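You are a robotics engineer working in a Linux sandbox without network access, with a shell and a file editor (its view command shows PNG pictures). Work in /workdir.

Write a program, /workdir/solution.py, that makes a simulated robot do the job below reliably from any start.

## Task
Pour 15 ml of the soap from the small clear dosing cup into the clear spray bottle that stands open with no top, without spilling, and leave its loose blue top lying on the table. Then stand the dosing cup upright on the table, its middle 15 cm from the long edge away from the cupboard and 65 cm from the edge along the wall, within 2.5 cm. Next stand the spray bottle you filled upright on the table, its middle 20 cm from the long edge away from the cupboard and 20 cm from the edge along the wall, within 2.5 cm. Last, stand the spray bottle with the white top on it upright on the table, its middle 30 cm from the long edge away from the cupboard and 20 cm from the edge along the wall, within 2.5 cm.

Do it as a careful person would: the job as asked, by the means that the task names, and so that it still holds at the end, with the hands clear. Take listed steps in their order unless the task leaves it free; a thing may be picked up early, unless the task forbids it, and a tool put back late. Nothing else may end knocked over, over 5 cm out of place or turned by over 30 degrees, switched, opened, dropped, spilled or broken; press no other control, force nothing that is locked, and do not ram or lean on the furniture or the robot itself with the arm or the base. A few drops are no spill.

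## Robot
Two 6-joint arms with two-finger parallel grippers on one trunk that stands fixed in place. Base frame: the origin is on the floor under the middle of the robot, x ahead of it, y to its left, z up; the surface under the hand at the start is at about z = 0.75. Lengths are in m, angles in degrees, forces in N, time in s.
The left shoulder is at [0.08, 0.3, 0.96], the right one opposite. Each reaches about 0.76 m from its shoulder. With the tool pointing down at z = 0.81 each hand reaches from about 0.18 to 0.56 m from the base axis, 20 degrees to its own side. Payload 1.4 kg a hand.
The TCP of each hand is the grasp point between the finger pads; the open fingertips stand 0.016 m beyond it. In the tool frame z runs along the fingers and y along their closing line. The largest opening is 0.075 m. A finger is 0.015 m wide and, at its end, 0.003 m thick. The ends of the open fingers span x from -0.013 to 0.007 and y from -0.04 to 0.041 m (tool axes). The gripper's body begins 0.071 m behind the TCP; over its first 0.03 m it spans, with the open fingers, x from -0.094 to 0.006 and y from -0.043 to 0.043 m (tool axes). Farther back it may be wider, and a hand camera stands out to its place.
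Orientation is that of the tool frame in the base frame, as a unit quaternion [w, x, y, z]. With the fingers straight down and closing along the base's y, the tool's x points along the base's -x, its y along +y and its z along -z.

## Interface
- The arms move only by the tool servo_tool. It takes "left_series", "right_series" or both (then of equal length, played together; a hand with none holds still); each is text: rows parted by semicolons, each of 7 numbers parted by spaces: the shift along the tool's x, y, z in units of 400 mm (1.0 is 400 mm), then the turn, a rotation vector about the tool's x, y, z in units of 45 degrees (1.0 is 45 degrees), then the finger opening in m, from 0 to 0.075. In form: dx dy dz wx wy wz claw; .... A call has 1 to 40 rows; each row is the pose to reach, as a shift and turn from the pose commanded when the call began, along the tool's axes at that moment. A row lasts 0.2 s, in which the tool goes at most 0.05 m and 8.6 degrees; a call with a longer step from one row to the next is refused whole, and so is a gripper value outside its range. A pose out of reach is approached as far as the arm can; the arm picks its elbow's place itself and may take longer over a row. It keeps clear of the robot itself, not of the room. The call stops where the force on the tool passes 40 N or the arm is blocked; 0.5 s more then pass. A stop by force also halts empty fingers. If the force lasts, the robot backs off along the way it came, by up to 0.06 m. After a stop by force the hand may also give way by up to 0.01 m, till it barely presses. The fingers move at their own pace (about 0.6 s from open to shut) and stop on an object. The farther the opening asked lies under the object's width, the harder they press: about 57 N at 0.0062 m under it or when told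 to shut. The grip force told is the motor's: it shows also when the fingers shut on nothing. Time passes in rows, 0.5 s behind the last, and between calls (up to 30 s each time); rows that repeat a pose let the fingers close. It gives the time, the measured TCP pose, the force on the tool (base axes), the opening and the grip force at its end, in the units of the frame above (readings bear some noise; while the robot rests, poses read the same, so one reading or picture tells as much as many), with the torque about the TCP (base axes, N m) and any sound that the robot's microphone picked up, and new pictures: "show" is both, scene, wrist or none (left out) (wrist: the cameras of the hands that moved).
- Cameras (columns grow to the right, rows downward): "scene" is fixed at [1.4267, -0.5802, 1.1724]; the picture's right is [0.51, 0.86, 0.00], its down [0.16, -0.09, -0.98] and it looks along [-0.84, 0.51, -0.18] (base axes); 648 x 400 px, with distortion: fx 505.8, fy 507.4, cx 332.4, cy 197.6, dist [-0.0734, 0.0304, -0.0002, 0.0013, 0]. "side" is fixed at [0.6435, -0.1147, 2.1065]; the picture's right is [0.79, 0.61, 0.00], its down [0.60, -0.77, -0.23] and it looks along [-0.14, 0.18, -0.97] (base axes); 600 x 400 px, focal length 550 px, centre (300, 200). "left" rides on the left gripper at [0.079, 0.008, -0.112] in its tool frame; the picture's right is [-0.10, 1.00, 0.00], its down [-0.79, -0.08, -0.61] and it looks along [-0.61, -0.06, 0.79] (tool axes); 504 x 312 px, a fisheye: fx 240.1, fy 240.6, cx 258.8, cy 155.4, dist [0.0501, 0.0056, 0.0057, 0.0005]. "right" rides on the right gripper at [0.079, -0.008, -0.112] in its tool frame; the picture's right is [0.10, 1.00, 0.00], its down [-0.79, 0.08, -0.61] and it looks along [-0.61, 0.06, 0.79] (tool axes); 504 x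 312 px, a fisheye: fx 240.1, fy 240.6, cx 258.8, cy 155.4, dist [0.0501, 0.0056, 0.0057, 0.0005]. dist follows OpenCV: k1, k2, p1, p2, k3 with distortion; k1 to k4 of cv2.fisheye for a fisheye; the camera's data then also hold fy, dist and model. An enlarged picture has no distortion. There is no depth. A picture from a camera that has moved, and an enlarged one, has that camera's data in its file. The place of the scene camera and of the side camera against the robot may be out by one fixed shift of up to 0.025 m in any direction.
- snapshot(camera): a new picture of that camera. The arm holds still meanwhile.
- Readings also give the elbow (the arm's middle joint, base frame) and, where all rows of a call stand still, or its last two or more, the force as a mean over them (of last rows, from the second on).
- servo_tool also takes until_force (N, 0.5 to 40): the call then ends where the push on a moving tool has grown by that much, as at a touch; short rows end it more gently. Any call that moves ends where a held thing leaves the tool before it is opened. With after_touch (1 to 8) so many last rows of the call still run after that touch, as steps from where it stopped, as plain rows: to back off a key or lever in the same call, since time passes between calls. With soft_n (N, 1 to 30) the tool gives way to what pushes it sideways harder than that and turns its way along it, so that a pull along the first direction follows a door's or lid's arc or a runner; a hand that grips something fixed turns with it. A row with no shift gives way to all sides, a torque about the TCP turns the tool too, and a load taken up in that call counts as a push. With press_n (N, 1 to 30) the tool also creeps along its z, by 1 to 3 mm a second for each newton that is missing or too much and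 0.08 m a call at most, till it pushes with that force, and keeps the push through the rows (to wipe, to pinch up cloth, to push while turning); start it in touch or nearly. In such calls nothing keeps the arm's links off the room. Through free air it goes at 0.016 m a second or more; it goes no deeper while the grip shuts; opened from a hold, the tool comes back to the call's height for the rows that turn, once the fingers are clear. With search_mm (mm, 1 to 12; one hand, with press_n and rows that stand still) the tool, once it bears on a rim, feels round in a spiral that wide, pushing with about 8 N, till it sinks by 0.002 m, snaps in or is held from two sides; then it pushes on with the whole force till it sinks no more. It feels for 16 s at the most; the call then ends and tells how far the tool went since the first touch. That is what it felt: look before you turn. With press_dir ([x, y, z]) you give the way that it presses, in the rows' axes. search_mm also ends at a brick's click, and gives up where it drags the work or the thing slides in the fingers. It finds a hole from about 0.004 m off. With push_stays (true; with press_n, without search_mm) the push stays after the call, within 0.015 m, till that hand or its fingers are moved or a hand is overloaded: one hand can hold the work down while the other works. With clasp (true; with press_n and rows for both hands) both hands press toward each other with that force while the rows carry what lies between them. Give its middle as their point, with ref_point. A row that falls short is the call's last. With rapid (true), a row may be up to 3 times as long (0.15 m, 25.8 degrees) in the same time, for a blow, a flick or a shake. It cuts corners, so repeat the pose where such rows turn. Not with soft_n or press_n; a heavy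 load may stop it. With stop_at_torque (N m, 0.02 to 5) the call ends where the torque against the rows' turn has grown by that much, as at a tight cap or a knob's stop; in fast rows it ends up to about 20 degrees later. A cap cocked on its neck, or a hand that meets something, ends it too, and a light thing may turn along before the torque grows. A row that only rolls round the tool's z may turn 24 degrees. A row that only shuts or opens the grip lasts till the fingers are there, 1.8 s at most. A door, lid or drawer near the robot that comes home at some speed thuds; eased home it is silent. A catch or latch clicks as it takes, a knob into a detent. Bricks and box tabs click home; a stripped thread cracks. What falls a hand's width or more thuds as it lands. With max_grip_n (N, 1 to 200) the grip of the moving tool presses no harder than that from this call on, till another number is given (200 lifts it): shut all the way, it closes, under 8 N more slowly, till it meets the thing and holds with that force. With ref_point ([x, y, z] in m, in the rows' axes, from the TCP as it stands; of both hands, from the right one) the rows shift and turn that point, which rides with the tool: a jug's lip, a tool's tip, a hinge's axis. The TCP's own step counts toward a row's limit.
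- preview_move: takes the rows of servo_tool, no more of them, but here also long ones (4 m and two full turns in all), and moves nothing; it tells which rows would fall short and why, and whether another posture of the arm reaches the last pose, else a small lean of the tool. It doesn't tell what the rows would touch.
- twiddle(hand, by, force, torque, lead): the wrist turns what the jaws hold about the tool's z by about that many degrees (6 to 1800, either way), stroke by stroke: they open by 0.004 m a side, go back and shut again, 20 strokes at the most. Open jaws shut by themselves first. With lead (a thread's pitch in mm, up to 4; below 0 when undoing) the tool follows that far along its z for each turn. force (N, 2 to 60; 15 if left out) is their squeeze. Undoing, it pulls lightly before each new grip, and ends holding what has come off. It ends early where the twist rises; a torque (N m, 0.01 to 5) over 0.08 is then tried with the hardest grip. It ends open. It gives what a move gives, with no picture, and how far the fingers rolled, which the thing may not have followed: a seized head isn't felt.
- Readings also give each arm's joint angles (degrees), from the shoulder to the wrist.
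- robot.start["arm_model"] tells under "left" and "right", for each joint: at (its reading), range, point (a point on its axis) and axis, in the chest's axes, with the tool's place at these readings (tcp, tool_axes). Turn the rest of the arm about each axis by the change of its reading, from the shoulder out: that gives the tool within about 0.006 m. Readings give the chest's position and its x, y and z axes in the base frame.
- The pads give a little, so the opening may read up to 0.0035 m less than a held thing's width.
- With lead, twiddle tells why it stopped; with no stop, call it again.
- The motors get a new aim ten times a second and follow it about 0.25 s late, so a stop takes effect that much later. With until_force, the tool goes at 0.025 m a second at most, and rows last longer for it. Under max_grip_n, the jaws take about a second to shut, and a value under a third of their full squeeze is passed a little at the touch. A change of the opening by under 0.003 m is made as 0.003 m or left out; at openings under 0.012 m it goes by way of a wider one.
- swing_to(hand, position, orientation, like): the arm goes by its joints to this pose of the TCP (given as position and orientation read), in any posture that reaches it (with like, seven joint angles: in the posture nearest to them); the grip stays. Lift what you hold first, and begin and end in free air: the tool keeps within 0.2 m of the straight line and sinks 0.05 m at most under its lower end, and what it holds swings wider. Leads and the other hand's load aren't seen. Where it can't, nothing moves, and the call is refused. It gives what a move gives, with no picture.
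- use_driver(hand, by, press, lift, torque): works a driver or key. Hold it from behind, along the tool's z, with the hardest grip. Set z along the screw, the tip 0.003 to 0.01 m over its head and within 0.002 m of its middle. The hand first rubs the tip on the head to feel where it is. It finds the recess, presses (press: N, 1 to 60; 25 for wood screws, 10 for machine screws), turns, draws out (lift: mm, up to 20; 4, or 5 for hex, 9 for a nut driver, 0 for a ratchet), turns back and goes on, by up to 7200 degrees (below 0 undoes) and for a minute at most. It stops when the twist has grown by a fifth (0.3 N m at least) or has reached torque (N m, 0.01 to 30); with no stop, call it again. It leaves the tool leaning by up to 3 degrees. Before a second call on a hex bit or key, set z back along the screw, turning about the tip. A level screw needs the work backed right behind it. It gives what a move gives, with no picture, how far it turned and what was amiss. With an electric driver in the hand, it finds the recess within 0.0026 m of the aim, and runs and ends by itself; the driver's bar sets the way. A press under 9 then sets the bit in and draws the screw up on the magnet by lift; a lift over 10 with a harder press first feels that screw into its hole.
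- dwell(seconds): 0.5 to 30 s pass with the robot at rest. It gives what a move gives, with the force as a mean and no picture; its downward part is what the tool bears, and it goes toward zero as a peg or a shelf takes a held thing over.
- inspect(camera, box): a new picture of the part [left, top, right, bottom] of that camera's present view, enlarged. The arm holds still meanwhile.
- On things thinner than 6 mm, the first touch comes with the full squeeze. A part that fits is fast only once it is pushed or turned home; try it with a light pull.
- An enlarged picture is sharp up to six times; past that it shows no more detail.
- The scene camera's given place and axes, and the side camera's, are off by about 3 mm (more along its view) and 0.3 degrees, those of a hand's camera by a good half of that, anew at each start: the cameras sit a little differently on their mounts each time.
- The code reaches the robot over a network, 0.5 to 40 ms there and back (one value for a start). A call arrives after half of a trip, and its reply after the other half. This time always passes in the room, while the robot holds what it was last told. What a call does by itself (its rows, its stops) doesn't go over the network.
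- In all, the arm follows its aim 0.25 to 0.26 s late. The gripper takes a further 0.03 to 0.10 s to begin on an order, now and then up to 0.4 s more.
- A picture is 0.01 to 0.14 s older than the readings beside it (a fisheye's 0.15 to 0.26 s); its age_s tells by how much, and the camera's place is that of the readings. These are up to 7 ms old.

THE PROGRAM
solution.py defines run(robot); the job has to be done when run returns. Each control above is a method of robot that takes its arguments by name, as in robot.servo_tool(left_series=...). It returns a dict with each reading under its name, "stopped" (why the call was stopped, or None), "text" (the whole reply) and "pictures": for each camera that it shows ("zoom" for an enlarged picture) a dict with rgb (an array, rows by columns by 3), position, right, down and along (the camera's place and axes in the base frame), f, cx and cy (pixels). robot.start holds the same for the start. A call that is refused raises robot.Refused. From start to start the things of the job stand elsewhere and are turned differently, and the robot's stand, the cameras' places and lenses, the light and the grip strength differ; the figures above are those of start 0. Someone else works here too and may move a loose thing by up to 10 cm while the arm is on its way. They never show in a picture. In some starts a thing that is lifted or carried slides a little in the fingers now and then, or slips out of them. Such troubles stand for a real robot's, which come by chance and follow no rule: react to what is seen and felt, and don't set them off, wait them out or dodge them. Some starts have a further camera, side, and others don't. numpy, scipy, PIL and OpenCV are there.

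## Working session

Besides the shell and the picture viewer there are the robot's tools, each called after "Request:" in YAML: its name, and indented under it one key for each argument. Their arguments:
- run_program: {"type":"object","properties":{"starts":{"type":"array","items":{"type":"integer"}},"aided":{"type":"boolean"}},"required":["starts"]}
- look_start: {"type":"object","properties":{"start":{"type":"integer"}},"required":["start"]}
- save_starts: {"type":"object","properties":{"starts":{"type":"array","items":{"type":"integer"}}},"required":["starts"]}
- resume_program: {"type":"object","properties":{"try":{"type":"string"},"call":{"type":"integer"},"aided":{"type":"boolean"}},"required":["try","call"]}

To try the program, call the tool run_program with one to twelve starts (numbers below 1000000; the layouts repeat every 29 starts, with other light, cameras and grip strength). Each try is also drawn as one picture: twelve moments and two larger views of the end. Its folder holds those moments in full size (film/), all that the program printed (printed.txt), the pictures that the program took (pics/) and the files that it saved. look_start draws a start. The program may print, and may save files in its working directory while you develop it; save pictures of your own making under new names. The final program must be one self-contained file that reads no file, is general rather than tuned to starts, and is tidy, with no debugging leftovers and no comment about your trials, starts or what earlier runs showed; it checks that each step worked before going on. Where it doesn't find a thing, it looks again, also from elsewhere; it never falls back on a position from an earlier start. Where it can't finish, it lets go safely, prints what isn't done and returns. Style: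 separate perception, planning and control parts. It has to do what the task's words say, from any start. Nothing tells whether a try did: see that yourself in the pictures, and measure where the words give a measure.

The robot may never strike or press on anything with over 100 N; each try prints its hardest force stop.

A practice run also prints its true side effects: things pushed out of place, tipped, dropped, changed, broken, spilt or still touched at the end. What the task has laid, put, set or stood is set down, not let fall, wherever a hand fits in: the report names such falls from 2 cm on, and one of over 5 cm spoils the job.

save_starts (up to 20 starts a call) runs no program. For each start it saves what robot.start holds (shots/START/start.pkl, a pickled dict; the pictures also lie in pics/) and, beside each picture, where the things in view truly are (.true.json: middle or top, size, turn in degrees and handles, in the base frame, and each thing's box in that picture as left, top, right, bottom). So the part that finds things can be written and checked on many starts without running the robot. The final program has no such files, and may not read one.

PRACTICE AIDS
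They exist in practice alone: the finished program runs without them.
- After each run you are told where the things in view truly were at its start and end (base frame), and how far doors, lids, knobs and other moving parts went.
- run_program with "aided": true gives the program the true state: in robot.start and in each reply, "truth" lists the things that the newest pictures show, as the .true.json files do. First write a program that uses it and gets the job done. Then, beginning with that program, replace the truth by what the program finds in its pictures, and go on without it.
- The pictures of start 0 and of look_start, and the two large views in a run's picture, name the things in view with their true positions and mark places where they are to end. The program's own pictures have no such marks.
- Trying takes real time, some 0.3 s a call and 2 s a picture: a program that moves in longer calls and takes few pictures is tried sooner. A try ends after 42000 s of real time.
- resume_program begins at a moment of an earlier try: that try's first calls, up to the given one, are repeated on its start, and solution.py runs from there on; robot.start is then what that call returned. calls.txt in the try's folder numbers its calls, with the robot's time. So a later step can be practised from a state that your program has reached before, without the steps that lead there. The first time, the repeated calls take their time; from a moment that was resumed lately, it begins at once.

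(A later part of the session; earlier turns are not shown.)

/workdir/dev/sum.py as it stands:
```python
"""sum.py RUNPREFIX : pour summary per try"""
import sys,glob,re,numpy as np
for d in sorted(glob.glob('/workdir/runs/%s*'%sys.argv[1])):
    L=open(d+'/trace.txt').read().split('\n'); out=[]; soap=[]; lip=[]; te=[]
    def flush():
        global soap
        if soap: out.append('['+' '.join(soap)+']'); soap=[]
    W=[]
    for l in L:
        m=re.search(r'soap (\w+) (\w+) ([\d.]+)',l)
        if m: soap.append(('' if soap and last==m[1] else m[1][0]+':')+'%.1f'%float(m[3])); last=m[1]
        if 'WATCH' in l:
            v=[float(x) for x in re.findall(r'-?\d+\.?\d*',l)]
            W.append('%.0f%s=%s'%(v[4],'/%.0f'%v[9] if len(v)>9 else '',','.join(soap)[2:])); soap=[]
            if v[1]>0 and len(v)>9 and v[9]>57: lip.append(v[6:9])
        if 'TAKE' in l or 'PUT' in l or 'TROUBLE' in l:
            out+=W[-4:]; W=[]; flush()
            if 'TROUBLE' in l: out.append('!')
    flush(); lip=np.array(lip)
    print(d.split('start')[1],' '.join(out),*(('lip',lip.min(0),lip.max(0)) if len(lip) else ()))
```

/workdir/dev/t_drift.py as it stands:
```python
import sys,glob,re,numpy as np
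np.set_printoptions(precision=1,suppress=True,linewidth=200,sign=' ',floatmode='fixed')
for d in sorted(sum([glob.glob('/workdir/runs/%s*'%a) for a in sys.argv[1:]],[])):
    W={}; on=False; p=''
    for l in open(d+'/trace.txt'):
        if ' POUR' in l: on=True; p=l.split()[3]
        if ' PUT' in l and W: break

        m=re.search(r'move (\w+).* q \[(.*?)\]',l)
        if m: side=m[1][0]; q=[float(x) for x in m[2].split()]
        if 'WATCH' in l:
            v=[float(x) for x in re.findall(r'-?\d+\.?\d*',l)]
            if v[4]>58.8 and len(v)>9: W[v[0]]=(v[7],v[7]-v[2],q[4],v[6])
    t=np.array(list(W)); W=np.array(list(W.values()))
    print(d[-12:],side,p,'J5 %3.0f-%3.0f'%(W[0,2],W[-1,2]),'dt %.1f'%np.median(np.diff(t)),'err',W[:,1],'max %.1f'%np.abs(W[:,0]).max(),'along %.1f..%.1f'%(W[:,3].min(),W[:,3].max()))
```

Request:
run_program:
  starts: [49,78,107,136,341,342,343,344,345,347,328,333]
  aided: true

```text
start 49: the program ran to its end; ended at 212 s after 235 calls; force stops 0; side effects: none; picture: runs/030_start49/film.png
truly, at the start (base frame, m): dosing cup middle [0.702, -0.106, 0.774], turned 179.0 degrees; tall spray bottle middle [0.435, 0.0, 0.803], turned -6.0 degrees; table top top [0.85, -0.175, 0.75], turned 0.0 degrees; slim spray bottle middle [0.65, 0.12, 0.795], turned 0.0 degrees; white spray button middle [0.65, 0.12, 0.859], slid to -0.0 (shut 0.0, open 0.005); spray hood middle [0.65, 0.12, 0.856], turned 0.0 degrees; spray top middle [0.65, 0.12, 0.803], turned 0.0 degrees; jar lid middle [0.74, -0.35, 0.779], turned 0.0 degrees; travel jar middle [0.74, -0.35, 0.766], turned 0.0 degrees; bottle cap middle [0.75, -0.48, 0.831], turned -85.0 degrees; medium travel bottle middle [0.75, -0.48, 0.793], turned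 -85.0 degrees
truly, at the end (base frame, m): dosing cup middle [0.538, -0.201, 0.774], turned 176.0 degrees; tall spray bottle middle [0.589, 0.248, 0.803], turned 34.0 degrees; table top top [0.85, -0.175, 0.75], turned 0.0 degrees; slim spray bottle middle [0.691, 0.246, 0.795], turned -9.0 degrees; white spray button middle [0.691, 0.246, 0.859], slid to -0.0 (shut 0.0, open 0.005); spray hood middle [0.691, 0.246, 0.856], turned -9.0 degrees; spray top middle [0.691, 0.246, 0.803], turned -9.0 degrees
truly, parts that move: white spray button slides from 0 (shut) to 5 (open) mm: -0 at the start, -0 to -0 on the way, -0 at the end; blue spray button slides from 0 (shut) to 5 (open) mm: -0 at the start, -0 to -0 on the way, -0 at the end; pump swivel turns from 0 (shut) to 360 (open) degrees: 0 at the start, 0 to 0 on the way, 0 at the end; soap pump slides from 0 (shut) to 11 (open) mm: -0 at the start, -0 to -0 on the way, -0 at the end
Done.
pictures 164 MB 418 real 1722 cpu 49 [' 111.9 SLIPPED']

start 78: the program ran to its end; ended at 205 s after 235 calls; force stops 0; side effects: none; picture: runs/030_start78/film.png
truly, at the start (base frame, m): dosing cup middle [0.702, -0.106, 0.774], turned 179.0 degrees; tall spray bottle middle [0.435, 0.0, 0.803], turned -6.0 degrees; table top top [0.85, -0.175, 0.75], turned 0.0 degrees; slim spray bottle middle [0.65, 0.12, 0.795], turned 0.0 degrees; white spray button middle [0.65, 0.12, 0.859], slid to -0.0 (shut 0.0, open 0.005); spray hood middle [0.65, 0.12, 0.856], turned 0.0 degrees; spray top middle [0.65, 0.12, 0.803], turned 0.0 degrees; jar lid middle [0.74, -0.35, 0.779], turned 0.0 degrees; travel jar middle [0.74, -0.35, 0.766], turned 0.0 degrees; bottle cap middle [0.75, -0.48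, 0.831], turned -85.0 degrees; medium travel bottle middle [0.75, -0.48, 0.793], turned -85.0 degrees
truly, at the end (base frame, m): dosing cup middle [0.541, -0.208, 0.774], turned 177.0 degrees; tall spray bottle middle [0.586, 0.24, 0.803], turned 27.0 degrees; table top top [0.85, -0.175, 0.75], turned 0.0 degrees; slim spray bottle middle [0.687, 0.242, 0.795], turned -1.0 degrees; white spray button middle [0.687, 0.242, 0.859], slid to -0.0 (shut 0.0, open 0.005); spray hood middle [0.687, 0.242, 0.856], turned -1.0 degrees; spray top middle [0.687, 0.242, 0.803], turned -1.0 degrees; jar lid middle [0.74, -0.35, 0.779], turned 0.0 degrees
truly, parts that move: white spray button slides from 0 (shut) to 5 (open) mm: -0 at the start, -0 to -0 on the way, -0 at the end; blue spray button slides from 0 (shut) to 5 (open) mm: -0 at the start, -0 to -0 on the way, -0 at the end; pump swivel turns from 0 (shut) to 360 (open) degrees: 0 at the start, 0 to 0 on the way, 0 at the end; soap pump slides from 0 (shut) to 11 (open) mm: -0 at the start, -0 to -0 on the way, -0 at the end
Done.
pictures 168 MB 362 real 1796 cpu 51 [' 102.7 SLIPPED']

start 107: the program ran to its end; ended at 199 s after 228 calls; force stops 0; side effects: none; picture: runs/030_start107/film.png
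truly, at the start (base frame, m): dosing cup middle [0.702, -0.106, 0.774], turned 179.0 degrees; tall spray bottle middle [0.435, 0.0, 0.803], turned -6.0 degrees; table top top [0.85, -0.175, 0.75], turned 0.0 degrees; slim spray bottle middle [0.65, 0.12, 0.795], turned 0.0 degrees; white spray button middle [0.65, 0.12, 0.859], slid to -0.0 (shut 0.0, open 0.005); spray hood middle [0.65, 0.12, 0.856], turned 0.0 degrees; spray top middle [0.65, 0.12, 0.803], turned 0.0 degrees; jar lid middle [0.74, -0.35, 0.779], turned 0.0 degrees; travel jar middle [0.74, -0.35, 0.766], turned 0.0 degrees; bottle cap middle [0.75, -0.48, 0.831], turned -85.0 degrees; medium travel bottle middle [0.75, -0.48, 0.793], turned -85.0 degrees
truly, at the end (base frame, m): dosing cup middle [0.544, -0.195, 0.774], turned 176.0 degrees; tall spray bottle middle [0.586, 0.246, 0.803], turned 30.0 degrees; table top top [0.85, -0.175, 0.75], turned 0.0 degrees; slim spray bottle middle [0.684, 0.247, 0.795], turned -9.0 degrees; white spray button middle [0.684, 0.247, 0.859], slid to -0.0 (shut 0.0, open 0.005); spray hood middle [0.684, 0.247, 0.856], turned -9.0 degrees; spray top middle [0.684, 0.247, 0.803], turned -9.0 degrees
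truly, parts that move: white spray button slides from 0 (shut) to 5 (open) mm: -0 at the start, -0 to -0 on the way, -0 at the end; blue spray button slides from 0 (shut) to 5 (open) mm: -0 at the start, -0 to -0 on the way, -0 at the end; pump swivel turns from 0 (shut) to 360 (open) degrees: 0 at the start, 0 to 0 on the way, 0 at the end; soap pump slides from 0 (shut) to 11 (open) mm: -0 at the start, -0 to -0 on the way, -0 at the end
Done.
pictures 161 MB 396 real 1888 cpu 49 ['  60.2 SLIPPED']

start 136: the program ran to its end; ended at 204 s after 234 calls; force stops 0; side effects: none; picture: runs/030_start136/film.png
truly, at the start (base frame, m): dosing cup middle [0.702, -0.106, 0.774], turned 179.0 degrees; tall spray bottle middle [0.435, 0.0, 0.803], turned -6.0 degrees; table top top [0.85, -0.175, 0.75], turned 0.0 degrees; slim spray bottle middle [0.65, 0.12, 0.795], turned 0.0 degrees; white spray button middle [0.65, 0.12, 0.859], slid to -0.0 (shut 0.0, open 0.005); spray hood middle [0.65, 0.12, 0.856], turned 0.0 degrees; spray top middle [0.65, 0.12, 0.803], turned 0.0 degrees; jar lid middle [0.74, -0.35, 0.779], turned 0.0 degrees; travel jar middle [0.74, -0.35, 0.766], turned 0.0 degrees; bottle cap middle [0.75, -0.48, 0.831], turned -85.0 degrees; medium travel bottle middle [0.75, -0.48, 0.793], turned -85.0 degrees
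truly, at the end (base frame, m): dosing cup middle [0.542, -0.197, 0.774], turned 177.0 degrees; tall spray bottle middle [0.59, 0.251, 0.803], turned 26.0 degrees; table top top [0.85, -0.175, 0.75], turned 0.0 degrees; slim spray bottle middle [0.687, 0.249, 0.795], turned 40.0 degrees; white spray button middle [0.687, 0.249, 0.859], slid to -0.0 (shut 0.0, open 0.005); spray hood middle [0.687, 0.249, 0.856], turned 40.0 degrees; spray top middle [0.687, 0.249, 0.803], turned 40.0 degrees
truly, parts that move: white spray button slides from 0 (shut) to 5 (open) mm: -0 at the start, -0 to -0 on the way, -0 at the end; blue spray button slides from 0 (shut) to 5 (open) mm: -0 at the start, -0 to -0 on the way, -0 at the end; soap pump slides from 0 (shut) to 11 (open) mm: -0 at the start, -0 to -0 on the way, -0 at the end; pump swivel turns from 0 (shut) to 360 (open) degrees: 0 at the start, 0 to 0 on the way, 0 at the end
Done.
pictures 170 MB 416 real 1771 cpu 51 [' 107.8 SLIPPED']

start 341: the program ran to its end; ended at 241 s after 283 calls; force stops 0; side effects: none; picture: runs/030_start341/film.png
truly, at the start (base frame, m): dosing cup middle [0.712, -0.206, 0.774], turned -6.0 degrees; tall spray bottle middle [0.648, -0.015, 0.803], turned -166.0 degrees; table top top [0.8, -0.175, 0.75], turned 0.0 degrees; slim spray bottle middle [0.6, 0.12, 0.795], turned 0.0 degrees; white spray button middle [0.6, 0.12, 0.859], slid to -0.0 (shut 0.0, open 0.005); spray hood middle [0.6, 0.12, 0.856], turned 0.0 degrees; spray top middle [0.6, 0.12, 0.803], turned 0.0 degrees; jar lid middle [0.69, -0.35, 0.779], turned 0.0 degrees; travel jar middle [0.69, -0.35, 0.766], turned 0.0 degrees; bottle cap middle [0.7, -0.48, 0.831], turned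 -85.0 degrees; medium travel bottle middle [0.7, -0.48, 0.793], turned -85.0 degrees; spray top middle [0.75, 0.132, 0.762], turned 0.0 degrees; bottle cap middle [0.79, -0.485, 0.831], turned -95.0 degrees; sponge middle [0.82, -0.35, 0.766]; blue spray button middle [0.75, 0.069, 0.762], slid to -0.0 (shut 0.0, open 0.005); medium travel bottle middle [0.79, -0.485, 0.793], turned -95.0 degrees
truly, at the end (base frame, m): dosing cup middle [0.486, -0.203, 0.774], turned 4.0 degrees; tall spray bottle middle [0.539, 0.245, 0.803], turned -141.0 degrees; table top top [0.8, -0.175, 0.75], turned 0.0 degrees; slim spray bottle middle [0.634, 0.245, 0.795], turned -10.0 degrees; white spray button middle [0.634, 0.245, 0.859], slid to -0.0 (shut 0.0, open 0.005); spray hood middle [0.634, 0.245, 0.856], turned -10.0 degrees; spray top middle [0.634, 0.245, 0.803], turned -10.0 degrees; jar lid middle [0.69, -0.35, 0.779], turned 0.0 degrees; travel jar middle [0.69, -0.35, 0.766], turned 0.0 degrees; bottle cap middle [0.7, -0.48, 0.831], turned -85.0 degrees
truly, parts that move: white spray button slides from 0 (shut) to 5 (open) mm: -0 at the start, -0 to -0 on the way, -0 at the end; blue spray button slides from 0 (shut) to 5 (open) mm: -0 at the start, -0 to -0 on the way, -0 at the end; pump swivel turns from 0 (shut) to 360 (open) degrees: 0 at the start, 0 to 0 on the way, 0 at the end; soap pump slides from 0 (shut) to 11 (open) mm: -0 at the start, -0 to -0 on the way, -0 at the end
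Done.
pictures 204 MB 313 real 1970 cpu 63 [' 222.5 SLIPPED']

start 342: the program ran to its end; ended at 192 s after 240 calls; force stops 0; side effects: none; picture: runs/030_start342/film.png
truly, at the start (base frame, m): dosing cup middle [0.589, -0.204, 0.774], turned -73.0 degrees; tall spray bottle middle [0.52, 0.064, 0.803], turned -36.0 degrees; table top top [0.75, -0.125, 0.75], turned 0.0 degrees; slim spray bottle middle [0.55, 0.17, 0.795], turned 0.0 degrees; white spray button middle [0.55, 0.17, 0.859], slid to -0.0 (shut 0.0, open 0.005); spray hood middle [0.55, 0.17, 0.856], turned 0.0 degrees; spray top middle [0.55, 0.17, 0.803], turned 0.0 degrees; jar lid middle [0.64, -0.3, 0.779], turned 0.0 degrees; travel jar middle [0.64, -0.3, 0.766], turned 0.0 degrees; bottle cap middle [0.65, -0.43, 0.831], turned -85.0 degrees; medium travel bottle middle [0.65, -0.43, 0.793], turned -85.0 degrees; spray top middle [0.7, 0.182, 0.762], turned 0.0 degrees; bottle cap middle [0.74, -0.435, 0.831], turned -95.0 degrees; blue spray button middle [0.7, 0.119, 0.762], slid to -0.0 (shut 0.0, open 0.005); medium travel bottle middle [0.74, -0.435, 0.793], turned -95.0 degrees; sponge middle [0.77, -0.3, 0.766]
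truly, at the end (base frame, m): dosing cup middle [0.436, -0.149, 0.774], turned -91.0 degrees; tall spray bottle middle [0.49, 0.297, 0.803], turned -13.0 degrees; table top top [0.75, -0.125, 0.75], turned 0.0 degrees; slim spray bottle middle [0.585, 0.296, 0.795], turned 39.0 degrees; white spray button middle [0.585, 0.296, 0.859], slid to -0.0 (shut 0.0, open 0.005); spray hood middle [0.585, 0.296, 0.856], turned 39.0 degrees; spray top middle [0.585, 0.296, 0.803], turned 39.0 degrees; jar lid middle [0.64, -0.3, 0.779], turned 0.0 degrees; travel jar middle [0.64, -0.3, 0.766], turned 0.0 degrees; bottle cap middle [0.65, -0.43, 0.831], turned -85.0 degrees; medium travel bottle middle [0.65, -0.43, 0.793], turned -85.0 degrees
truly, parts that move: white spray button slides from 0 (shut) to 5 (open) mm: -0 at the start, -0 to -0 on the way, -0 at the end; blue spray button slides from 0 (shut) to 5 (open) mm: -0 at the start, -0 to -0 on the way, -0 at the end; pump swivel turns from 0 (shut) to 360 (open) degrees: 0 at the start, 0 to 0 on the way, 0 at the end; soap pump slides from 0 (shut) to 11 (open) mm: -0 at the start, -0 to -0 on the way, -0 at the end
Done.
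pictures 177 MB 486 real 2004 cpu 51 []

start 343: the program ran to its end; ended at 199 s after 249 calls; force stops 0; side effects: none; picture: runs/030_start343/film.png
truly, at the start (base frame, m): dosing cup middle [0.529, -0.115, 0.774], turned 29.0 degrees; tall spray bottle middle [0.426, -0.014, 0.803], turned 178.0 degrees; table top top [0.85, -0.175, 0.75], turned 0.0 degrees; slim spray bottle middle [0.65, 0.12, 0.795], turned 0.0 degrees; white spray button middle [0.65, 0.12, 0.859], slid to -0.0 (shut 0.0, open 0.005); spray hood middle [0.65, 0.12, 0.856], turned 0.0 degrees; spray top middle [0.65, 0.12, 0.803], turned 0.0 degrees; jar lid middle [0.74, -0.35, 0.779], turned 0.0 degrees; travel jar middle [0.74, -0.35, 0.766], turned 0.0 degrees; bottle cap middle [0.75, -0.48, 0.831], turned -85.0 degrees; medium travel bottle middle [0.75, -0.48, 0.793], turned -85.0 degrees
truly, at the end (base frame, m): dosing cup middle [0.544, -0.199, 0.774], turned 18.0 degrees; tall spray bottle middle [0.588, 0.246, 0.803], turned -149.0 degrees; table top top [0.85, -0.175, 0.75], turned 0.0 degrees; slim spray bottle middle [0.686, 0.245, 0.795], turned -9.0 degrees; white spray button middle [0.686, 0.245, 0.859], slid to -0.0 (shut 0.0, open 0.005); spray hood middle [0.686, 0.245, 0.856], turned -9.0 degrees; spray top middle [0.686, 0.245, 0.803], turned -9.0 degrees
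truly, parts that move: white spray button slides from 0 (shut) to 5 (open) mm: -0 at the start, -0 to -0 on the way, -0 at the end; blue spray button slides from 0 (shut) to 5 (open) mm: -0 at the start, -0 to -0 on the way, -0 at the end; pump swivel turns from 0 (shut) to 360 (open) degrees: 0 at the start, 0 to 0 on the way, 0 at the end; soap pump slides from 0 (shut) to 11 (open) mm: -0 at the start, -0 to -0 on the way, -0 at the end
Done.
pictures 181 MB 436 real 1716 cpu 49 []

start 344: the program ran to its end; ended at 195 s after 240 calls; force stops 0; side effects: none; picture: runs/030_start344/film.png
truly, at the start (base frame, m): dosing cup middle [0.49, -0.15, 0.774], turned -51.0 degrees; tall spray bottle middle [0.42, 0.032, 0.803], turned 115.0 degrees; table top top [0.75, -0.175, 0.75], turned 0.0 degrees; slim spray bottle middle [0.55, 0.12, 0.795], turned 0.0 degrees; white spray button middle [0.55, 0.12, 0.859], slid to -0.0 (shut 0.0, open 0.005); spray hood middle [0.55, 0.12, 0.856], turned 0.0 degrees; spray top middle [0.55, 0.12, 0.803], turned 0.0 degrees; jar lid middle [0.64, -0.35, 0.779], turned 0.0 degrees; travel jar middle [0.64, -0.35, 0.766], turned 0.0 degrees; bottle cap middle [0.65, -0.48, 0.831], turned -85.0 degrees; medium travel bottle middle [0.65, -0.48, 0.793], turned -85.0 degrees; spray top middle [0.7, 0.132, 0.762], turned 0.0 degrees; bottle cap middle [0.74, -0.485, 0.831], turned -95.0 degrees; sponge middle [0.77, -0.35, 0.766]; medium travel bottle middle [0.74, -0.485, 0.793], turned -95.0 degrees; blue spray button middle [0.7, 0.069, 0.762], slid to -0.0 (shut 0.0, open 0.005)
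truly, at the end (base frame, m): dosing cup middle [0.436, -0.199, 0.774], turned -62.0 degrees; tall spray bottle middle [0.49, 0.25, 0.803], turned 139.0 degrees; table top top [0.75, -0.175, 0.75], turned 0.0 degrees; slim spray bottle middle [0.587, 0.249, 0.795], turned 39.0 degrees; white spray button middle [0.587, 0.249, 0.859], slid to -0.0 (shut 0.0, open 0.005); spray hood middle [0.587, 0.249, 0.856], turned 39.0 degrees; spray top middle [0.587, 0.249, 0.803], turned 39.0 degrees; jar lid middle [0.64, -0.35, 0.779], turned 0.0 degrees; travel jar middle [0.64, -0.35, 0.766], turned 0.0 degrees; bottle cap middle [0.65, -0.48, 0.831], turned -85.0 degrees; medium travel bottle middle [0.65, -0.48, 0.793], turned -85.0 degrees
truly, parts that move: white spray button slides from 0 (shut) to 5 (open) mm: -0 at the start, -0 to -0 on the way, -0 at the end; blue spray button slides from 0 (shut) to 5 (open) mm: -0 at the start, -0 to -0 on the way, -0 at the end; pump swivel turns from 0 (shut) to 360 (open) degrees: 0 at the start, 0 to 0 on the way, 0 at the end; soap pump slides from 0 (shut) to 11 (open) mm: -0 at the start, -0 to -0 on the way, -0 at the end
Done.
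pictures 177 MB 362 real 1837 cpu 48 ['  53.4 SLIPPED']

start 345: the program ran to its end; ended at 200 s after 242 calls; force stops 0; side effects: none; picture: runs/030_start345/film.png
truly, at the start (base frame, m): dosing cup middle [0.675, -0.224, 0.774], turned 90.0 degrees; tall spray bottle middle [0.606, -0.039, 0.803], turned 59.0 degrees; table top top [0.8, -0.175, 0.75], turned 0.0 degrees; slim spray bottle middle [0.6, 0.12, 0.795], turned 0.0 degrees; white spray button middle [0.6, 0.12, 0.859], slid to -0.0 (shut 0.0, open 0.005); spray hood middle [0.6, 0.12, 0.856], turned 0.0 degrees; spray top middle [0.6, 0.12, 0.803], turned 0.0 degrees; jar lid middle [0.69, -0.35, 0.779], turned 0.0 degrees; travel jar middle [0.69, -0.35, 0.766], turned 0.0 degrees; bottle cap middle [0.7, -0.48, 0.831], turned -85.0 degrees; medium travel bottle middle [0.7, -0.48, 0.793], turned -85.0 degrees; spray top middle [0.75, 0.132, 0.762], turned 0.0 degrees; bottle cap middle [0.79, -0.485, 0.831], turned -95.0 degrees; blue spray button middle [0.75, 0.069, 0.762], slid to -0.0 (shut 0.0, open 0.005); sponge middle [0.82, -0.35, 0.766]; medium travel bottle middle [0.79, -0.485, 0.793], turned -95.0 degrees
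truly, at the end (base frame, m): dosing cup middle [0.492, -0.196, 0.774], turned 127.0 degrees; tall spray bottle middle [0.54, 0.249, 0.803], turned 82.0 degrees; table top top [0.8, -0.175, 0.75], turned 0.0 degrees; slim spray bottle middle [0.639, 0.248, 0.795], turned -8.0 degrees; white spray button middle [0.639, 0.248, 0.859], slid to -0.0 (shut 0.0, open 0.005); spray hood middle [0.639, 0.248, 0.856], turned -8.0 degrees; spray top middle [0.639, 0.248, 0.803], turned -8.0 degrees; jar lid middle [0.69, -0.35, 0.779], turned 0.0 degrees; travel jar middle [0.69, -0.35, 0.766], turned 0.0 degrees; bottle cap middle [0.7, -0.48, 0.831], turned -85.0 degrees
truly, parts that move: white spray button slides from 0 (shut) to 5 (open) mm: -0 at the start, -0 to -0 on the way, -0 at the end; blue spray button slides from 0 (shut) to 5 (open) mm: -0 at the start, -0 to -0 on the way, -0 at the end; pump swivel turns from 0 (shut) to 360 (open) degrees: 0 at the start, 0 to 0 on the way, 0 at the end; soap pump slides from 0 (shut) to 11 (open) mm: -0 at the start, -0 to -0 on the way, -0 at the end
Done.
pictures 173 MB 334 real 1801 cpu 47 []

start 347: the program ran to its end; ended at 406 s after 521 calls; force stops 0; side effects: small sprayer tipped; picture: runs/030_start347/film.png
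truly, at the start (base frame, m): dosing cup middle [0.481, -0.274, 0.774], turned -56.0 degrees; tall spray bottle middle [0.459, -0.08, 0.803], turned -63.0 degrees; table top top [0.7, -0.175, 0.75], turned 0.0 degrees; slim spray bottle middle [0.5, 0.12, 0.795], turned 0.0 degrees; white spray button middle [0.5, 0.12, 0.859], slid to -0.0 (shut 0.0, open 0.005); spray hood middle [0.5, 0.12, 0.856], turned 0.0 degrees; spray top middle [0.5, 0.12, 0.803], turned 0.0 degrees; jar lid middle [0.59, -0.35, 0.779], turned 0.0 degrees; travel jar middle [0.59, -0.35, 0.766], turned 0.0 degrees; bottle cap middle [0.6, -0.48, 0.831], turned -85.0 degrees; medium travel bottle middle [0.6, -0.48, 0.793], turned -85.0 degrees; spray top middle [0.65, 0.132, 0.762], turned 0.0 degrees; sponge middle [0.72, -0.35, 0.766]; bottle cap middle [0.69, -0.485, 0.831], turned -95.0 degrees; medium travel bottle middle [0.69, -0.485, 0.793], turned -95.0 degrees; blue spray button middle [0.65, 0.069, 0.762], slid to -0.0 (shut 0.0, open 0.005)
truly, at the end (base frame, m): dosing cup middle [0.387, -0.209, 0.774], turned -41.0 degrees; tall spray bottle middle [0.442, 0.24, 0.803], turned 6.0 degrees; table top top [0.7, -0.175, 0.75], turned 0.0 degrees; slim spray bottle middle [0.537, 0.121, 0.767], turned 71.0 degrees; jar lid middle [0.59, -0.35, 0.779], turned 0.0 degrees; travel jar middle [0.59, -0.35, 0.766], turned 0.0 degrees; spray top middle [0.544, 0.119, 0.767], turned 71.0 degrees; bottle cap middle [0.6, -0.48, 0.831], turned -85.0 degrees; spray hood middle [0.594, 0.101, 0.767], turned 71.0 degrees; white spray button middle [0.597, 0.1, 0.767], slid to -0.0 (shut 0.0, open 0.005); medium travel bottle middle [0.6, -0.48, 0.793], turned -85.0 degrees; spray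 top middle [0.65, 0.132, 0.762], turned 0.0 degrees; blue spray button middle [0.65, 0.069, 0.762], slid to -0.0 (shut 0.0, open 0.005); bottle cap middle [0.69, -0.485, 0.831], turned -95.0 degrees
truly, parts that move: white spray button slides from 0 (shut) to 5 (open) mm: -0 at the start, -0 to -0 on the way, -0 at the end; blue spray button slides from 0 (shut) to 5 (open) mm: -0 at the start, -0 to -0 on the way, -0 at the end; pump swivel turns from 0 (shut) to 360 (open) degrees: 0 at the start, 0 to 0 on the way, 0 at the end; soap pump slides from 0 (shut) to 11 (open) mm: -0 at the start, -0 to -0 on the way, -0 at the end
Starting over: the left arm is held back.
Starting over: the left arm is held back.
Starting over: the spray bottle with the white top is not found standing.
Starting over: the spray bottle with the white top is not found standing.
Starting over: the spray bottle with the white top is not found standing.
Starting over: the spray bottle with the white top is not found standing.
Not done: standing the spray bottle with the white top at its place
pictures 395 MB 403 real 2463 cpu 148 ['  47.2 SLIPPED', ' 157.2 SLIPPED', ' 190.9 SLIPPED', ' 202.9 SLIPPED', ' 209.5 SLIPPED', ' 216.2 SLIPPED', ' 218.2 SLIPPED', ' 219.5 SLIPPED', ' 220.9 SLIPPED']

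start 328: the program ran to its end; ended at 189 s after 239 calls; force stops 0; side effects: none; picture: runs/030_start328/film.png
truly, at the start (base frame, m): dosing cup middle [0.686, -0.122, 0.774], turned 6.0 degrees; tall spray bottle middle [0.579, -0.065, 0.803], turned -20.0 degrees; table top top [0.75, -0.175, 0.75], turned 0.0 degrees; slim spray bottle middle [0.55, 0.12, 0.795], turned 0.0 degrees; white spray button middle [0.55, 0.12, 0.859], slid to -0.0 (shut 0.0, open 0.005); spray hood middle [0.55, 0.12, 0.856], turned 0.0 degrees; spray top middle [0.55, 0.12, 0.803], turned 0.0 degrees; jar lid middle [0.64, -0.35, 0.779], turned 0.0 degrees; travel jar middle [0.64, -0.35, 0.766], turned 0.0 degrees; bottle cap middle [0.65, -0.48, 0.831], turned -85.0 degrees; medium travel bottle middle [0.65, -0.48, 0.793], turned -85.0 degrees; spray top middle [0.7, 0.132, 0.762], turned 0.0 degrees; bottle cap middle [0.74, -0.485, 0.831], turned -95.0 degrees; sponge middle [0.77, -0.35, 0.766]; medium travel bottle middle [0.74, -0.485, 0.793], turned -95.0 degrees; blue spray button middle [0.7, 0.069, 0.762], slid to -0.0 (shut 0.0, open 0.005)
truly, at the end (base frame, m): dosing cup middle [0.445, -0.199, 0.774], turned 11.0 degrees; tall spray bottle middle [0.492, 0.248, 0.803], turned 20.0 degrees; table top top [0.75, -0.175, 0.75], turned 0.0 degrees; slim spray bottle middle [0.589, 0.247, 0.795], turned -10.0 degrees; white spray button middle [0.589, 0.247, 0.859], slid to -0.0 (shut 0.0, open 0.005); spray hood middle [0.589, 0.247, 0.856], turned -10.0 degrees; spray top middle [0.589, 0.247, 0.803], turned -10.0 degrees; jar lid middle [0.64, -0.35, 0.779], turned 0.0 degrees; travel jar middle [0.64, -0.35, 0.766], turned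 0.0 degrees; bottle cap middle [0.65, -0.48, 0.831], turned -85.0 degrees; medium travel bottle middle [0.65, -0.48, 0.793], turned -85.0 degrees
truly, parts that move: white spray button slides from 0 (shut) to 5 (open) mm: -0 at the start, -0 to -0 on the way, -0 at the end; blue spray button slides from 0 (shut) to 5 (open) mm: -0 at the start, -0 to -0 on the way, -0 at the end; pump swivel turns from 0 (shut) to 360 (open) degrees: 0 at the start, 0 to 0 on the way, 0 at the end; soap pump slides from 0 (shut) to 11 (open) mm: -0 at the start, -0 to -0 on the way, -0 at the end
Done.
pictures 175 MB 306 real 1916 cpu 47 []

start 333: the program ran to its end; ended at 192 s after 232 calls; force stops 0; side effects: none; picture: runs/030_start333/film.png
truly, at the start (base frame, m): dosing cup middle [0.648, -0.154, 0.774], turned -131.0 degrees; tall spray bottle middle [0.573, -0.052, 0.803], turned -13.0 degrees; table top top [0.75, -0.175, 0.75], turned 0.0 degrees; slim spray bottle middle [0.55, 0.12, 0.795], turned 0.0 degrees; white spray button middle [0.55, 0.12, 0.859], slid to -0.0 (shut 0.0, open 0.005); spray hood middle [0.55, 0.12, 0.856], turned 0.0 degrees; spray top middle [0.55, 0.12, 0.803], turned 0.0 degrees; jar lid middle [0.64, -0.35, 0.779], turned 0.0 degrees; travel jar middle [0.64, -0.35, 0.766], turned 0.0 degrees; bottle cap middle [0.65, -0.48, 0.831], turned -85.0 degrees; medium travel bottle middle [0.65, -0.48, 0.793], turned -85.0 degrees; spray top middle [0.7, 0.132, 0.762], turned 0.0 degrees; bottle cap middle [0.74, -0.485, 0.831], turned -95.0 degrees; sponge middle [0.77, -0.35, 0.766]; medium travel bottle middle [0.74, -0.485, 0.793], turned -95.0 degrees; blue spray button middle [0.7, 0.069, 0.762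], slid to -0.0 (shut 0.0, open 0.005)
truly, at the end (base frame, m): dosing cup middle [0.437, -0.202, 0.774], turned -60.0 degrees; tall spray bottle middle [0.488, 0.249, 0.803], turned 3.0 degrees; table top top [0.75, -0.175, 0.75], turned 0.0 degrees; slim spray bottle middle [0.585, 0.246, 0.795], turned -16.0 degrees; white spray button middle [0.585, 0.246, 0.859], slid to -0.0 (shut 0.0, open 0.005); spray hood middle [0.585, 0.246, 0.856], turned -16.0 degrees; spray top middle [0.585, 0.246, 0.803], turned -16.0 degrees; jar lid middle [0.64, -0.35, 0.779], turned 0.0 degrees; travel jar middle [0.64, -0.35, 0.766], turned 0.0 degrees; bottle cap middle [0.65, -0.48, 0.831], turned -85.0 degrees; medium travel bottle middle [0.65, -0.48, 0.793], turned -85.0 degrees
truly, parts that move: white spray button slides from 0 (shut) to 5 (open) mm: -0 at the start, -0 to -0 on the way, -0 at the end; blue spray button slides from 0 (shut) to 5 (open) mm: -0 at the start, -0 to -0 on the way, -0 at the end; pump swivel turns from 0 (shut) to 360 (open) degrees: 0 at the start, 0 to 0 on the way, 0 at the end; soap pump slides from 0 (shut) to 11 (open) mm: -0 at the start, -0 to -0 on the way, -0 at the end
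Done.
pictures 171 MB 415 real 1903 cpu 49 [' 173.7 SLIPPED']
```

```bash
cd /workdir; python3 dev/sum.py 030 | sed 's/ [0-9]*\/[0-9]*=[0-9.]*//g'; python3 dev/t_drift.py 030 | sed 's/  */ /g'; n=$(grep -n "TAKE slim" runs/030_start347/trace.txt | head -1 | cut -d: -f1); sed -n "$((n+10)),$((n+100))p" runs/030_start347/trace.txt | sed 's/  */ /g' | cut -c1-170
```

```text
107 [c:20.5 18.9] [c:5.4 5.2 b:14.3 16.0 14.3] lip [ 5.4 -2.2 11.8] [ 8.2  1.5 18.2]
136 [c:19.9 18.5] [c:0.0 0.0 b:15.9 17.6] lip [ 1.9 -0.5 10.1] [ 4.  3. 19.]
328 [c:20.0] [c:0.0 1.9 b:15.5 16.4 0.1] lip [ 4.8 -3.8 13.6] [ 7.  -0.6 22. ]
333 [c:20.0 20.5] [c:1.4 b:14.5 17.1 0.0] lip [ 5.3 -3.6 17.2] [ 8.1  0.3 20.6]
341 [c:20.3] [c:3.8 3.4 b:15.2 15.0 0.0] lip [ 4.8 -3.4 14.5] [ 6.6  1.1 22. ]
342 [c:20.1 19.5] [c:0.0 0.0 b:15.8 15.7] lip [ 5.5 -2.4 17. ] [ 7.9  1.3 22.7]
343 [c:20.1 20.4] [c:3.9 4.0 b:15.8 16.0 16.0] lip [ 4.4 -0.8 13.6] [ 6.7  0.4 19.5]
344 [c:20.0 20.3] [c:3.6 3.9 b:15.1 15.1] lip [ 5.  -2.6 15.5] [ 6.7  0.2 18.8]
345 [c:19.9] [c:0.8 3.6 b:15.5 15.5 14.5] lip [ 4.4 -2.3 17.5] [ 6.3  0.5 22.2]
347 [c:20.3 20.0] [c:4.8 b:14.3 13.9] ! ! ! ! ! ! lip [ 5.9 -1.9 14.3] [ 7.2  1.8 19. ]
49 [c:20.4 19.3] [c:0.0 0.6 b:15.1 15.9 15.3] lip [ 2.7 -1.6  9.9] [ 3.7  2.9 20.8]
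78 [c:19.7 19.6] [c:3.9 2.4 b:14.8 15.3] lip [5.  0.3 9.9] [ 7.   1.6 17.3]
030_start107 r -35 J5 106-127 dt 1.9 err [ 0.4 1.0 0.9 0.3 0.1 -1.0 -1.0 0.2] max 2.2 along 5.4..8.2
030_start136 r -35 J5 106-127 dt 2.2 err [ 0.5 0.8 0.9 1.7 0.9 -0.2 0.5 0.6] max 3.0 along 1.9..4.0
030_start328 r -45 J5 113-132 dt 2.0 err [-1.2 -1.4 -1.1 -1.9 -2.1 -1.9 -3.3 -2.0] max 3.8 along 4.8..7.0
030_start333 r -45 J5 114-133 dt 2.0 err [-0.8 -1.7 -0.9 -1.4 -2.3 -2.3 -3.3 -3.2] max 3.6 along 5.3..8.1
030_start341 r -45 J5 113-132 dt 2.1 err [ 0.3 -0.2 -0.4 -0.6 -0.4 -0.8 -2.0 -1.2] max 3.4 along 5.0..6.6
030_start342 r -45 J5 113-132 dt 2.2 err [ 0.5 0.1 -0.5 0.5 0.0 0.8 -0.1 0.3] max 2.4 along 5.5..7.9
030_start343 r -35 J5 110-128 dt 2.2 err [-0.6 0.0 -0.1 -0.2 -0.8 -0.7 -0.6 -1.2] max 0.8 along 4.4..6.7
030_start344 l 35 J5 112-132 dt 2.2 err [-0.4 -1.2 -0.7 -0.8 0.1 -0.8 -1.1 -1.8] max 2.6 along 5.0..6.7
030_start345 r -45 J5 110-129 dt 2.1 err [-0.5 -0.3 -1.1 -0.9 -0.8 -1.9 -2.1 -1.3] max 2.3 along 4.4..6.3
030_start347 l 45 J5 111-130 dt 2.2 err [-0.2 -1.0 -0.5 -0.4 -0.1 0.7 1.3 1.7] max 1.9 along 5.9..7.2
/030_start49 r -35 J5 106-126 dt 2.1 err [ 0.8 0.8 1.7 1.3 1.0 1.1 -0.3 0.1] max 2.9 along 2.7..3.7
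/030_start78 r -35 J5 104-124 dt 2.0 err [ 0.0 0.7 1.4 1.0 1.4 0.4 0.3 0.9] max 1.6 along 5.0..7.0
 174.1 learn True [-0.6 0.2 -0.2] shift [-17. 24. -1.] twist [-0.3 -1. 1.6]
 174.1 #165 left slim 0.71 vis 1.00 [ 7.1 -0.5 2.3] [ 0.8 -1.2 0. ] tilt 1.4
 174.1 learn True [-3.9 0.4 -0.9] shift [-6. 19. -1.] twist [-2.6 -0.1 -0.2]
 178.6 move left 9 to [454. 154. 852.] miss [-3.4 2.5 -3.2] q [ 24. 19. 120. 2. 92. 6.] F [ 1. 0. -0.] w 59.9
 178.6 #166 left slim 0.73 vis 1.00 [-0.3 0.8 0.2] [-0.1 -0.4 0. ] tilt 0.4
 178.6 learn True [ 0. -0.8 -0. ] shift [-6. 18. -1.] twist [-2.7 -0. -0.4]
 181.0 move left 8 to [494. 143. 802.] miss [ 0.1 -0.8 1.3] q [ 23. 33. 112. -5. 91. 5.] F [-4. 1. 3.] w 59.9
 181.0 #167 left slim 0.70 vis 0.82 [ 0.2 -1.2 -2. ] [0. 0.1 0. ] tilt 0.1
 181.0 learn True [0.5 0.9 1.5] shift [-4. 20. 1.] twist [-2.2 0.2 0.3]
 182.1 move left 1 to [494. 143. 802.] miss [ 0.7 -0.6 1.2] q [ 23. 33. 112. -5. 92. 6.] F [ 1. -1. 2.] w 59.9
 186.9 move left 6 to [494. 143. 832.] miss [-1.6 0.9 -2.9] q [ 23. 29. 111. 0. 92. 6.] F [-1. 0. -3.] w 31.5
 186.9 #169 HELD slim 0.83 vis 0.61 [ 1.9 -0.9 -0.2] [-0.3 0. 0. ] tilt 0.3
 186.9 #170 scene slim 0.73 vis 0.46 [-6. 9.2 -5. ] [-0.4 0.6 0. ] tilt 1.0
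 186.9 #171 right slim 0.73 vis 0.55 [ 4.6 5.4 -2.3] [0.5 1.1 0. ] tilt 1.7
 186.9 learn True [ 1.2 0.2 -0.3] shift [-2. 20. 1.] twist [-2.3 0.5 0.3] vs truth [-5.5 20.9 0.4] tilt 1.5/1 hold [ 0.4 3.7 51.4] 49.3
 186.9 PUT
 186.9 #172 HELD slim 0.81 vis 0.61 [ 1.7 -0.8 -0.1] [-0.3 0. 0. ] tilt 0.6
 186.9 plan stand the spray bottle with the white top 1.01
 186.9 plan carry the spray bottle with the white top 0.10
 190.9 move left 14 to [532. 267. 831.] miss [ 2.9 -2.2 -1.2] q [ 12. 32. 105. 5. 110. 28.] F [ 4. -2. -1.] w 31.5
 190.9 #173 HELD slim 0.61 vis 0.55 [4.1 1.2 6.3] [ 1.1 -2.8 0. ] tilt 4.1
 190.9 learn True [-0. -0. -0.1] shift [-2. 20. 1.] twist [-2.3 0.5 0.3] vs truth [-2.5 25.3 33.7] tilt 3.4/3 hold [-3.9 3.7 45.7] 52.5
 190.9 SLIPPED
 190.9 #174 scene slim 0.49 vis 0.53 [-10.4 9.5 -8. ] [-2.2 2.9 -0.1] tilt 1.4
 190.9 #175 right slim 0.49 vis 0.55 [ 3.3 3.5 -11.5] [0.3 2.3 0.1] tilt 1.6
 190.9 learn False [0. 0. 0.] shift [-2. 20. 1.] twist [-2.3 0.5 0.3] vs truth [-2.5 25.3 33.7] tilt 3.4/3 hold [-3.9 3.7 45.7] 52.5
 193.4 move left 6 to [528. 266. 803.] miss [19.7 1. 24.7] q [ 11. 34. 104. 3. 110. 29.] F [-2. -0. 6.] w 31.7
 195.3 move left 7 to [528. 266. 803.] miss [21.1 -0.3 24.2] q [ 11. 34. 104. 2. 110. 29.] F [-3. 0. 6.] w 31.7
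 195.3 TROUBLE the left arm is held back
 195.3 SURVEY
 195.3 LET_GO
 196.6 PARK
 197.5 move right 2 to [ 319. -282. 960.] miss [-0.7 1. -1.2] q [-10. -33. 143. 28. 61. -28.] F [-1. 1. 0.] w 75.1
 197.5 LET_GO
 197.5 plan stand the spray bottle with the white top 0.73
 197.5 PUT
 197.5 #176 HELD slim 0.53 vis 0.52 [ 6.1 2.8 -6.1] [0.2 0.1 0. ] tilt 6.3
 197.5 plan stand the spray bottle with the white top 0.73
 197.5 plan carry the spray bottle with the white top 0.12
 202.9 move left 20 to [557. 269. 826.] miss [-1.6 -6.8 -1.9] q [ 2. 39. 94. 15. 67. -25.] F [ 1. -1. 5.] w 31.7
 202.9 #177 HELD slim 0.41 vis 0.61 [-8.3 5.5 5.1] [-0.1 0.1 -0. ] tilt 3.0
 202.9 SLIPPED
 202.9 #178 scene slim 0.55 vis 0.47 [-15. 15.4 8.2] [-4.4 6.7 -0.2] tilt 10.1
 202.9 #179 right slim 0.32 vis 0.64 [ 9. -3.1 9. ] [-2.7 -4.7 0.2] tilt 6.4
 202.9 learn True [-2. -3.6 4.3] shift [-1. 21. 4.] twist [-0.8 0.3 -1.8] vs truth [ 7.9 19.4 42.4] tilt 10.7/32 hold [ 0.4 3.7 34.9] 42.2
 205.7 move left 8 to [561. 266. 792.] miss [-18.4 1. -15.2] q [ 0. 41. 108. -8. 65. -26.] F [ 0. -1. 6.] w 31.7
 207.3 move left 5 to [561. 266. 792.] miss [-5.1 5.2 -6.9] q [ 0. 41. 107. -9. 67. -26.] F [-2. -0. -0.] w 31.7
 207.3 TROUBLE the left arm is held back
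 207.3 SURVEY
 207.3 LET_GO
 208.6 PARK
 209.5 move right 2 to [ 319. -282. 960.] miss [-0.7 0.7 -0.8] q [-10. -33. 143. 28. 60. -28.] F [-0. 2. -0.] w 75.1
 209.5 LET_GO
 209.5 plan stand the spray bottle with the white top 0.88
 209.5 PUT
 209.5 #180 HELD slim 0.26 vis 0.55 [-5.1 3. 5.4] [-0. 0. -0.] tilt 9.0
 209.5 SLIPPED
 209.5 plan stand the spray bottle with the white top 0.75
 209.5 plan carry the spray bottle with the white top 0.43
 215.5 move left 22 to [552. 137. 815.] miss [ -2.6 6.3 -14.4] q [ 22. 40. 104. -11. 96. 2.] F [ 0. -1. 2.] w 31.7
 216.2 move left 1 to [552. 137. 815.] miss [-3.7 2. -5.6] q [ 21. 39. 106. -12. 93. 2.] F [ 2. -2. -3.] w 31.7
 216.2 #181 HELD slim 0.45 vis 0.70 [ 10.9 -4.3 -15.3] [-0.6 -3. 0.1] tilt 13.2
 216.2 SLIPPED
 216.2 #182 scene slim 0.40 vis 0.79 [16.7 -4.8 18.3] [ 0.4 0.1 -0. ] tilt 1.0
 216.2 #183 right slim 0.42 vis 0.47 [-18.7 25.1 -16.3] [-1. -1.9 0. ] tilt 1.5
 216.2 learn False [0. 0. 0.] shift [-1. 21. 4.] twist [-0.8 0.3 -1.8] vs truth [13.9 13.4 20.4] tilt 0.9/88 hold [ 0.4 3.7 34.9] 42.2
 218.2 move left 4 to [552. 137. 792.] miss [-0.7 0.2 -1.9] q [ 21. 42. 106. -16. 93. 1.] F [-3. 1. 1.] w 31.7
 218.2 #184 HELD slim 0.41 vis 0.53 [ 4.6 -1.8 0.8] [ 0.2 -0.1 0. ] tilt 10.8
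 218.2 SLIPPED
 218.2 #185 scene slim 0.32 vis 0.87 [16.2 -0.9 4.3] [ 4.8 -5.3 -0. ] tilt 7.3
 218.2 #186 right slim 0.36 vis 0.76 [ 9.9 -18.9 -9.8] [-3.4 -4.8 -0. ] tilt 5.7
 218.2 learn False [0. 0. 0.] shift [-1. 21. 4.] twist [-0.8 0.3 -1.8] vs truth [13.7 11.6 22.1] tilt 0.3/88 hold [ 0.4 3.7 34.9] 42.2
 219.5 move left 1 to [552. 137. 792.] miss [-1. -1. -1.2] q [ 21. 42. 106. -16. 92. 2.] F [-0. 0. -3.] w 31.7
 219.5 #187 HELD slim 0.40 vis 0.53 [ 6.7 -2.1 -1.4] [-0.2 0.1 -0. ] tilt 10.8
 219.5 SLIPPED
 219.5 #188 scene slim 0.40 vis 0.51 [ 4.7 9.9 35.1] [-1.2 0.9 0. ] tilt 1.9
 219.5 #189 right slim 0.40 vis 0.76 [ 28.9 -0.6 -13.2] [ 0.5 -0.7 0. ] tilt 0.4
 219.5 learn False [0. 0. 0.] shift [-1. 21. 4.] twist [-0.8 0.3 -1.8] vs truth [13.5 12.5 22.8] tilt 0.4/88 hold [ 0.4 3.7 34.9] 42.2
 220.9 move left 1 to [552. 137. 792.] miss [-0.7 -0.7 -0.8] q [ 21. 42. 106. -16. 92. 1.] F [ 4. -1. -2.] w 31.7
 220.9 #190 HELD slim 0.39 vis 0.50 [ 5.4 -1.4 0.3] [-0.4 0.1 -0.1] tilt 10.9
 220.9 SLIPPED
 220.9 #191 scene slim 0.36 vis 0.76 [ 4.7 12.5 -2.9] [ 4.9 -5.1 -0. ] tilt 7.1
 220.9 #192 right slim 0.34 vis 0.80 [21.5 -9.7 7.2] [ 0.2 0.1 -0. ] tilt 0.3
 220.9 learn False [0. 0. 0.] shift [-1. 21. 4.] twist [-0.8 0.3 -1.8] vs truth [13.7 12.7 23.2] tilt 0.1/88 hold [ 0.4 3.7 34.9] 42.2
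 222.2 move left 1 to [552. 137. 792.] miss [-0.7 -0.7 -1.4] q [ 21. 42. 106. -16. 92. 1.] F [ 1. -1. -1.] w 31.7
 222.2 #193 scene slim 0.34 vis 0.63 [-0.2 12.3 -2.9] [-0.1 0.3 -0. ] tilt 0.6
 222.2 #194 right slim 0.29 vis 0.46 [ -9.1 1.2 -11.3] [ 0.2 0.6 -0. ] tilt 0.8
 222.2 height 5.6 [0.756, 0.801] 88
 223.7 move left 3 to [551. 136. 786.] miss [ 0.8 -0.1 1. ] q [ 21. 43. 106. -17. 92. 1.] F [-1. -0. 2.] w 31.7
 223.7 #195 scene slim 0.28 vis 0.55 [-0.5 6. -3.5] [ 1.8 -1.7 0. ] tilt 2.2
 223.7 #196 right slim 0.47 vis 0.71 [ 25.1 5.2 -14.9] [-4. -7.4 0.1] tilt 8.7
```

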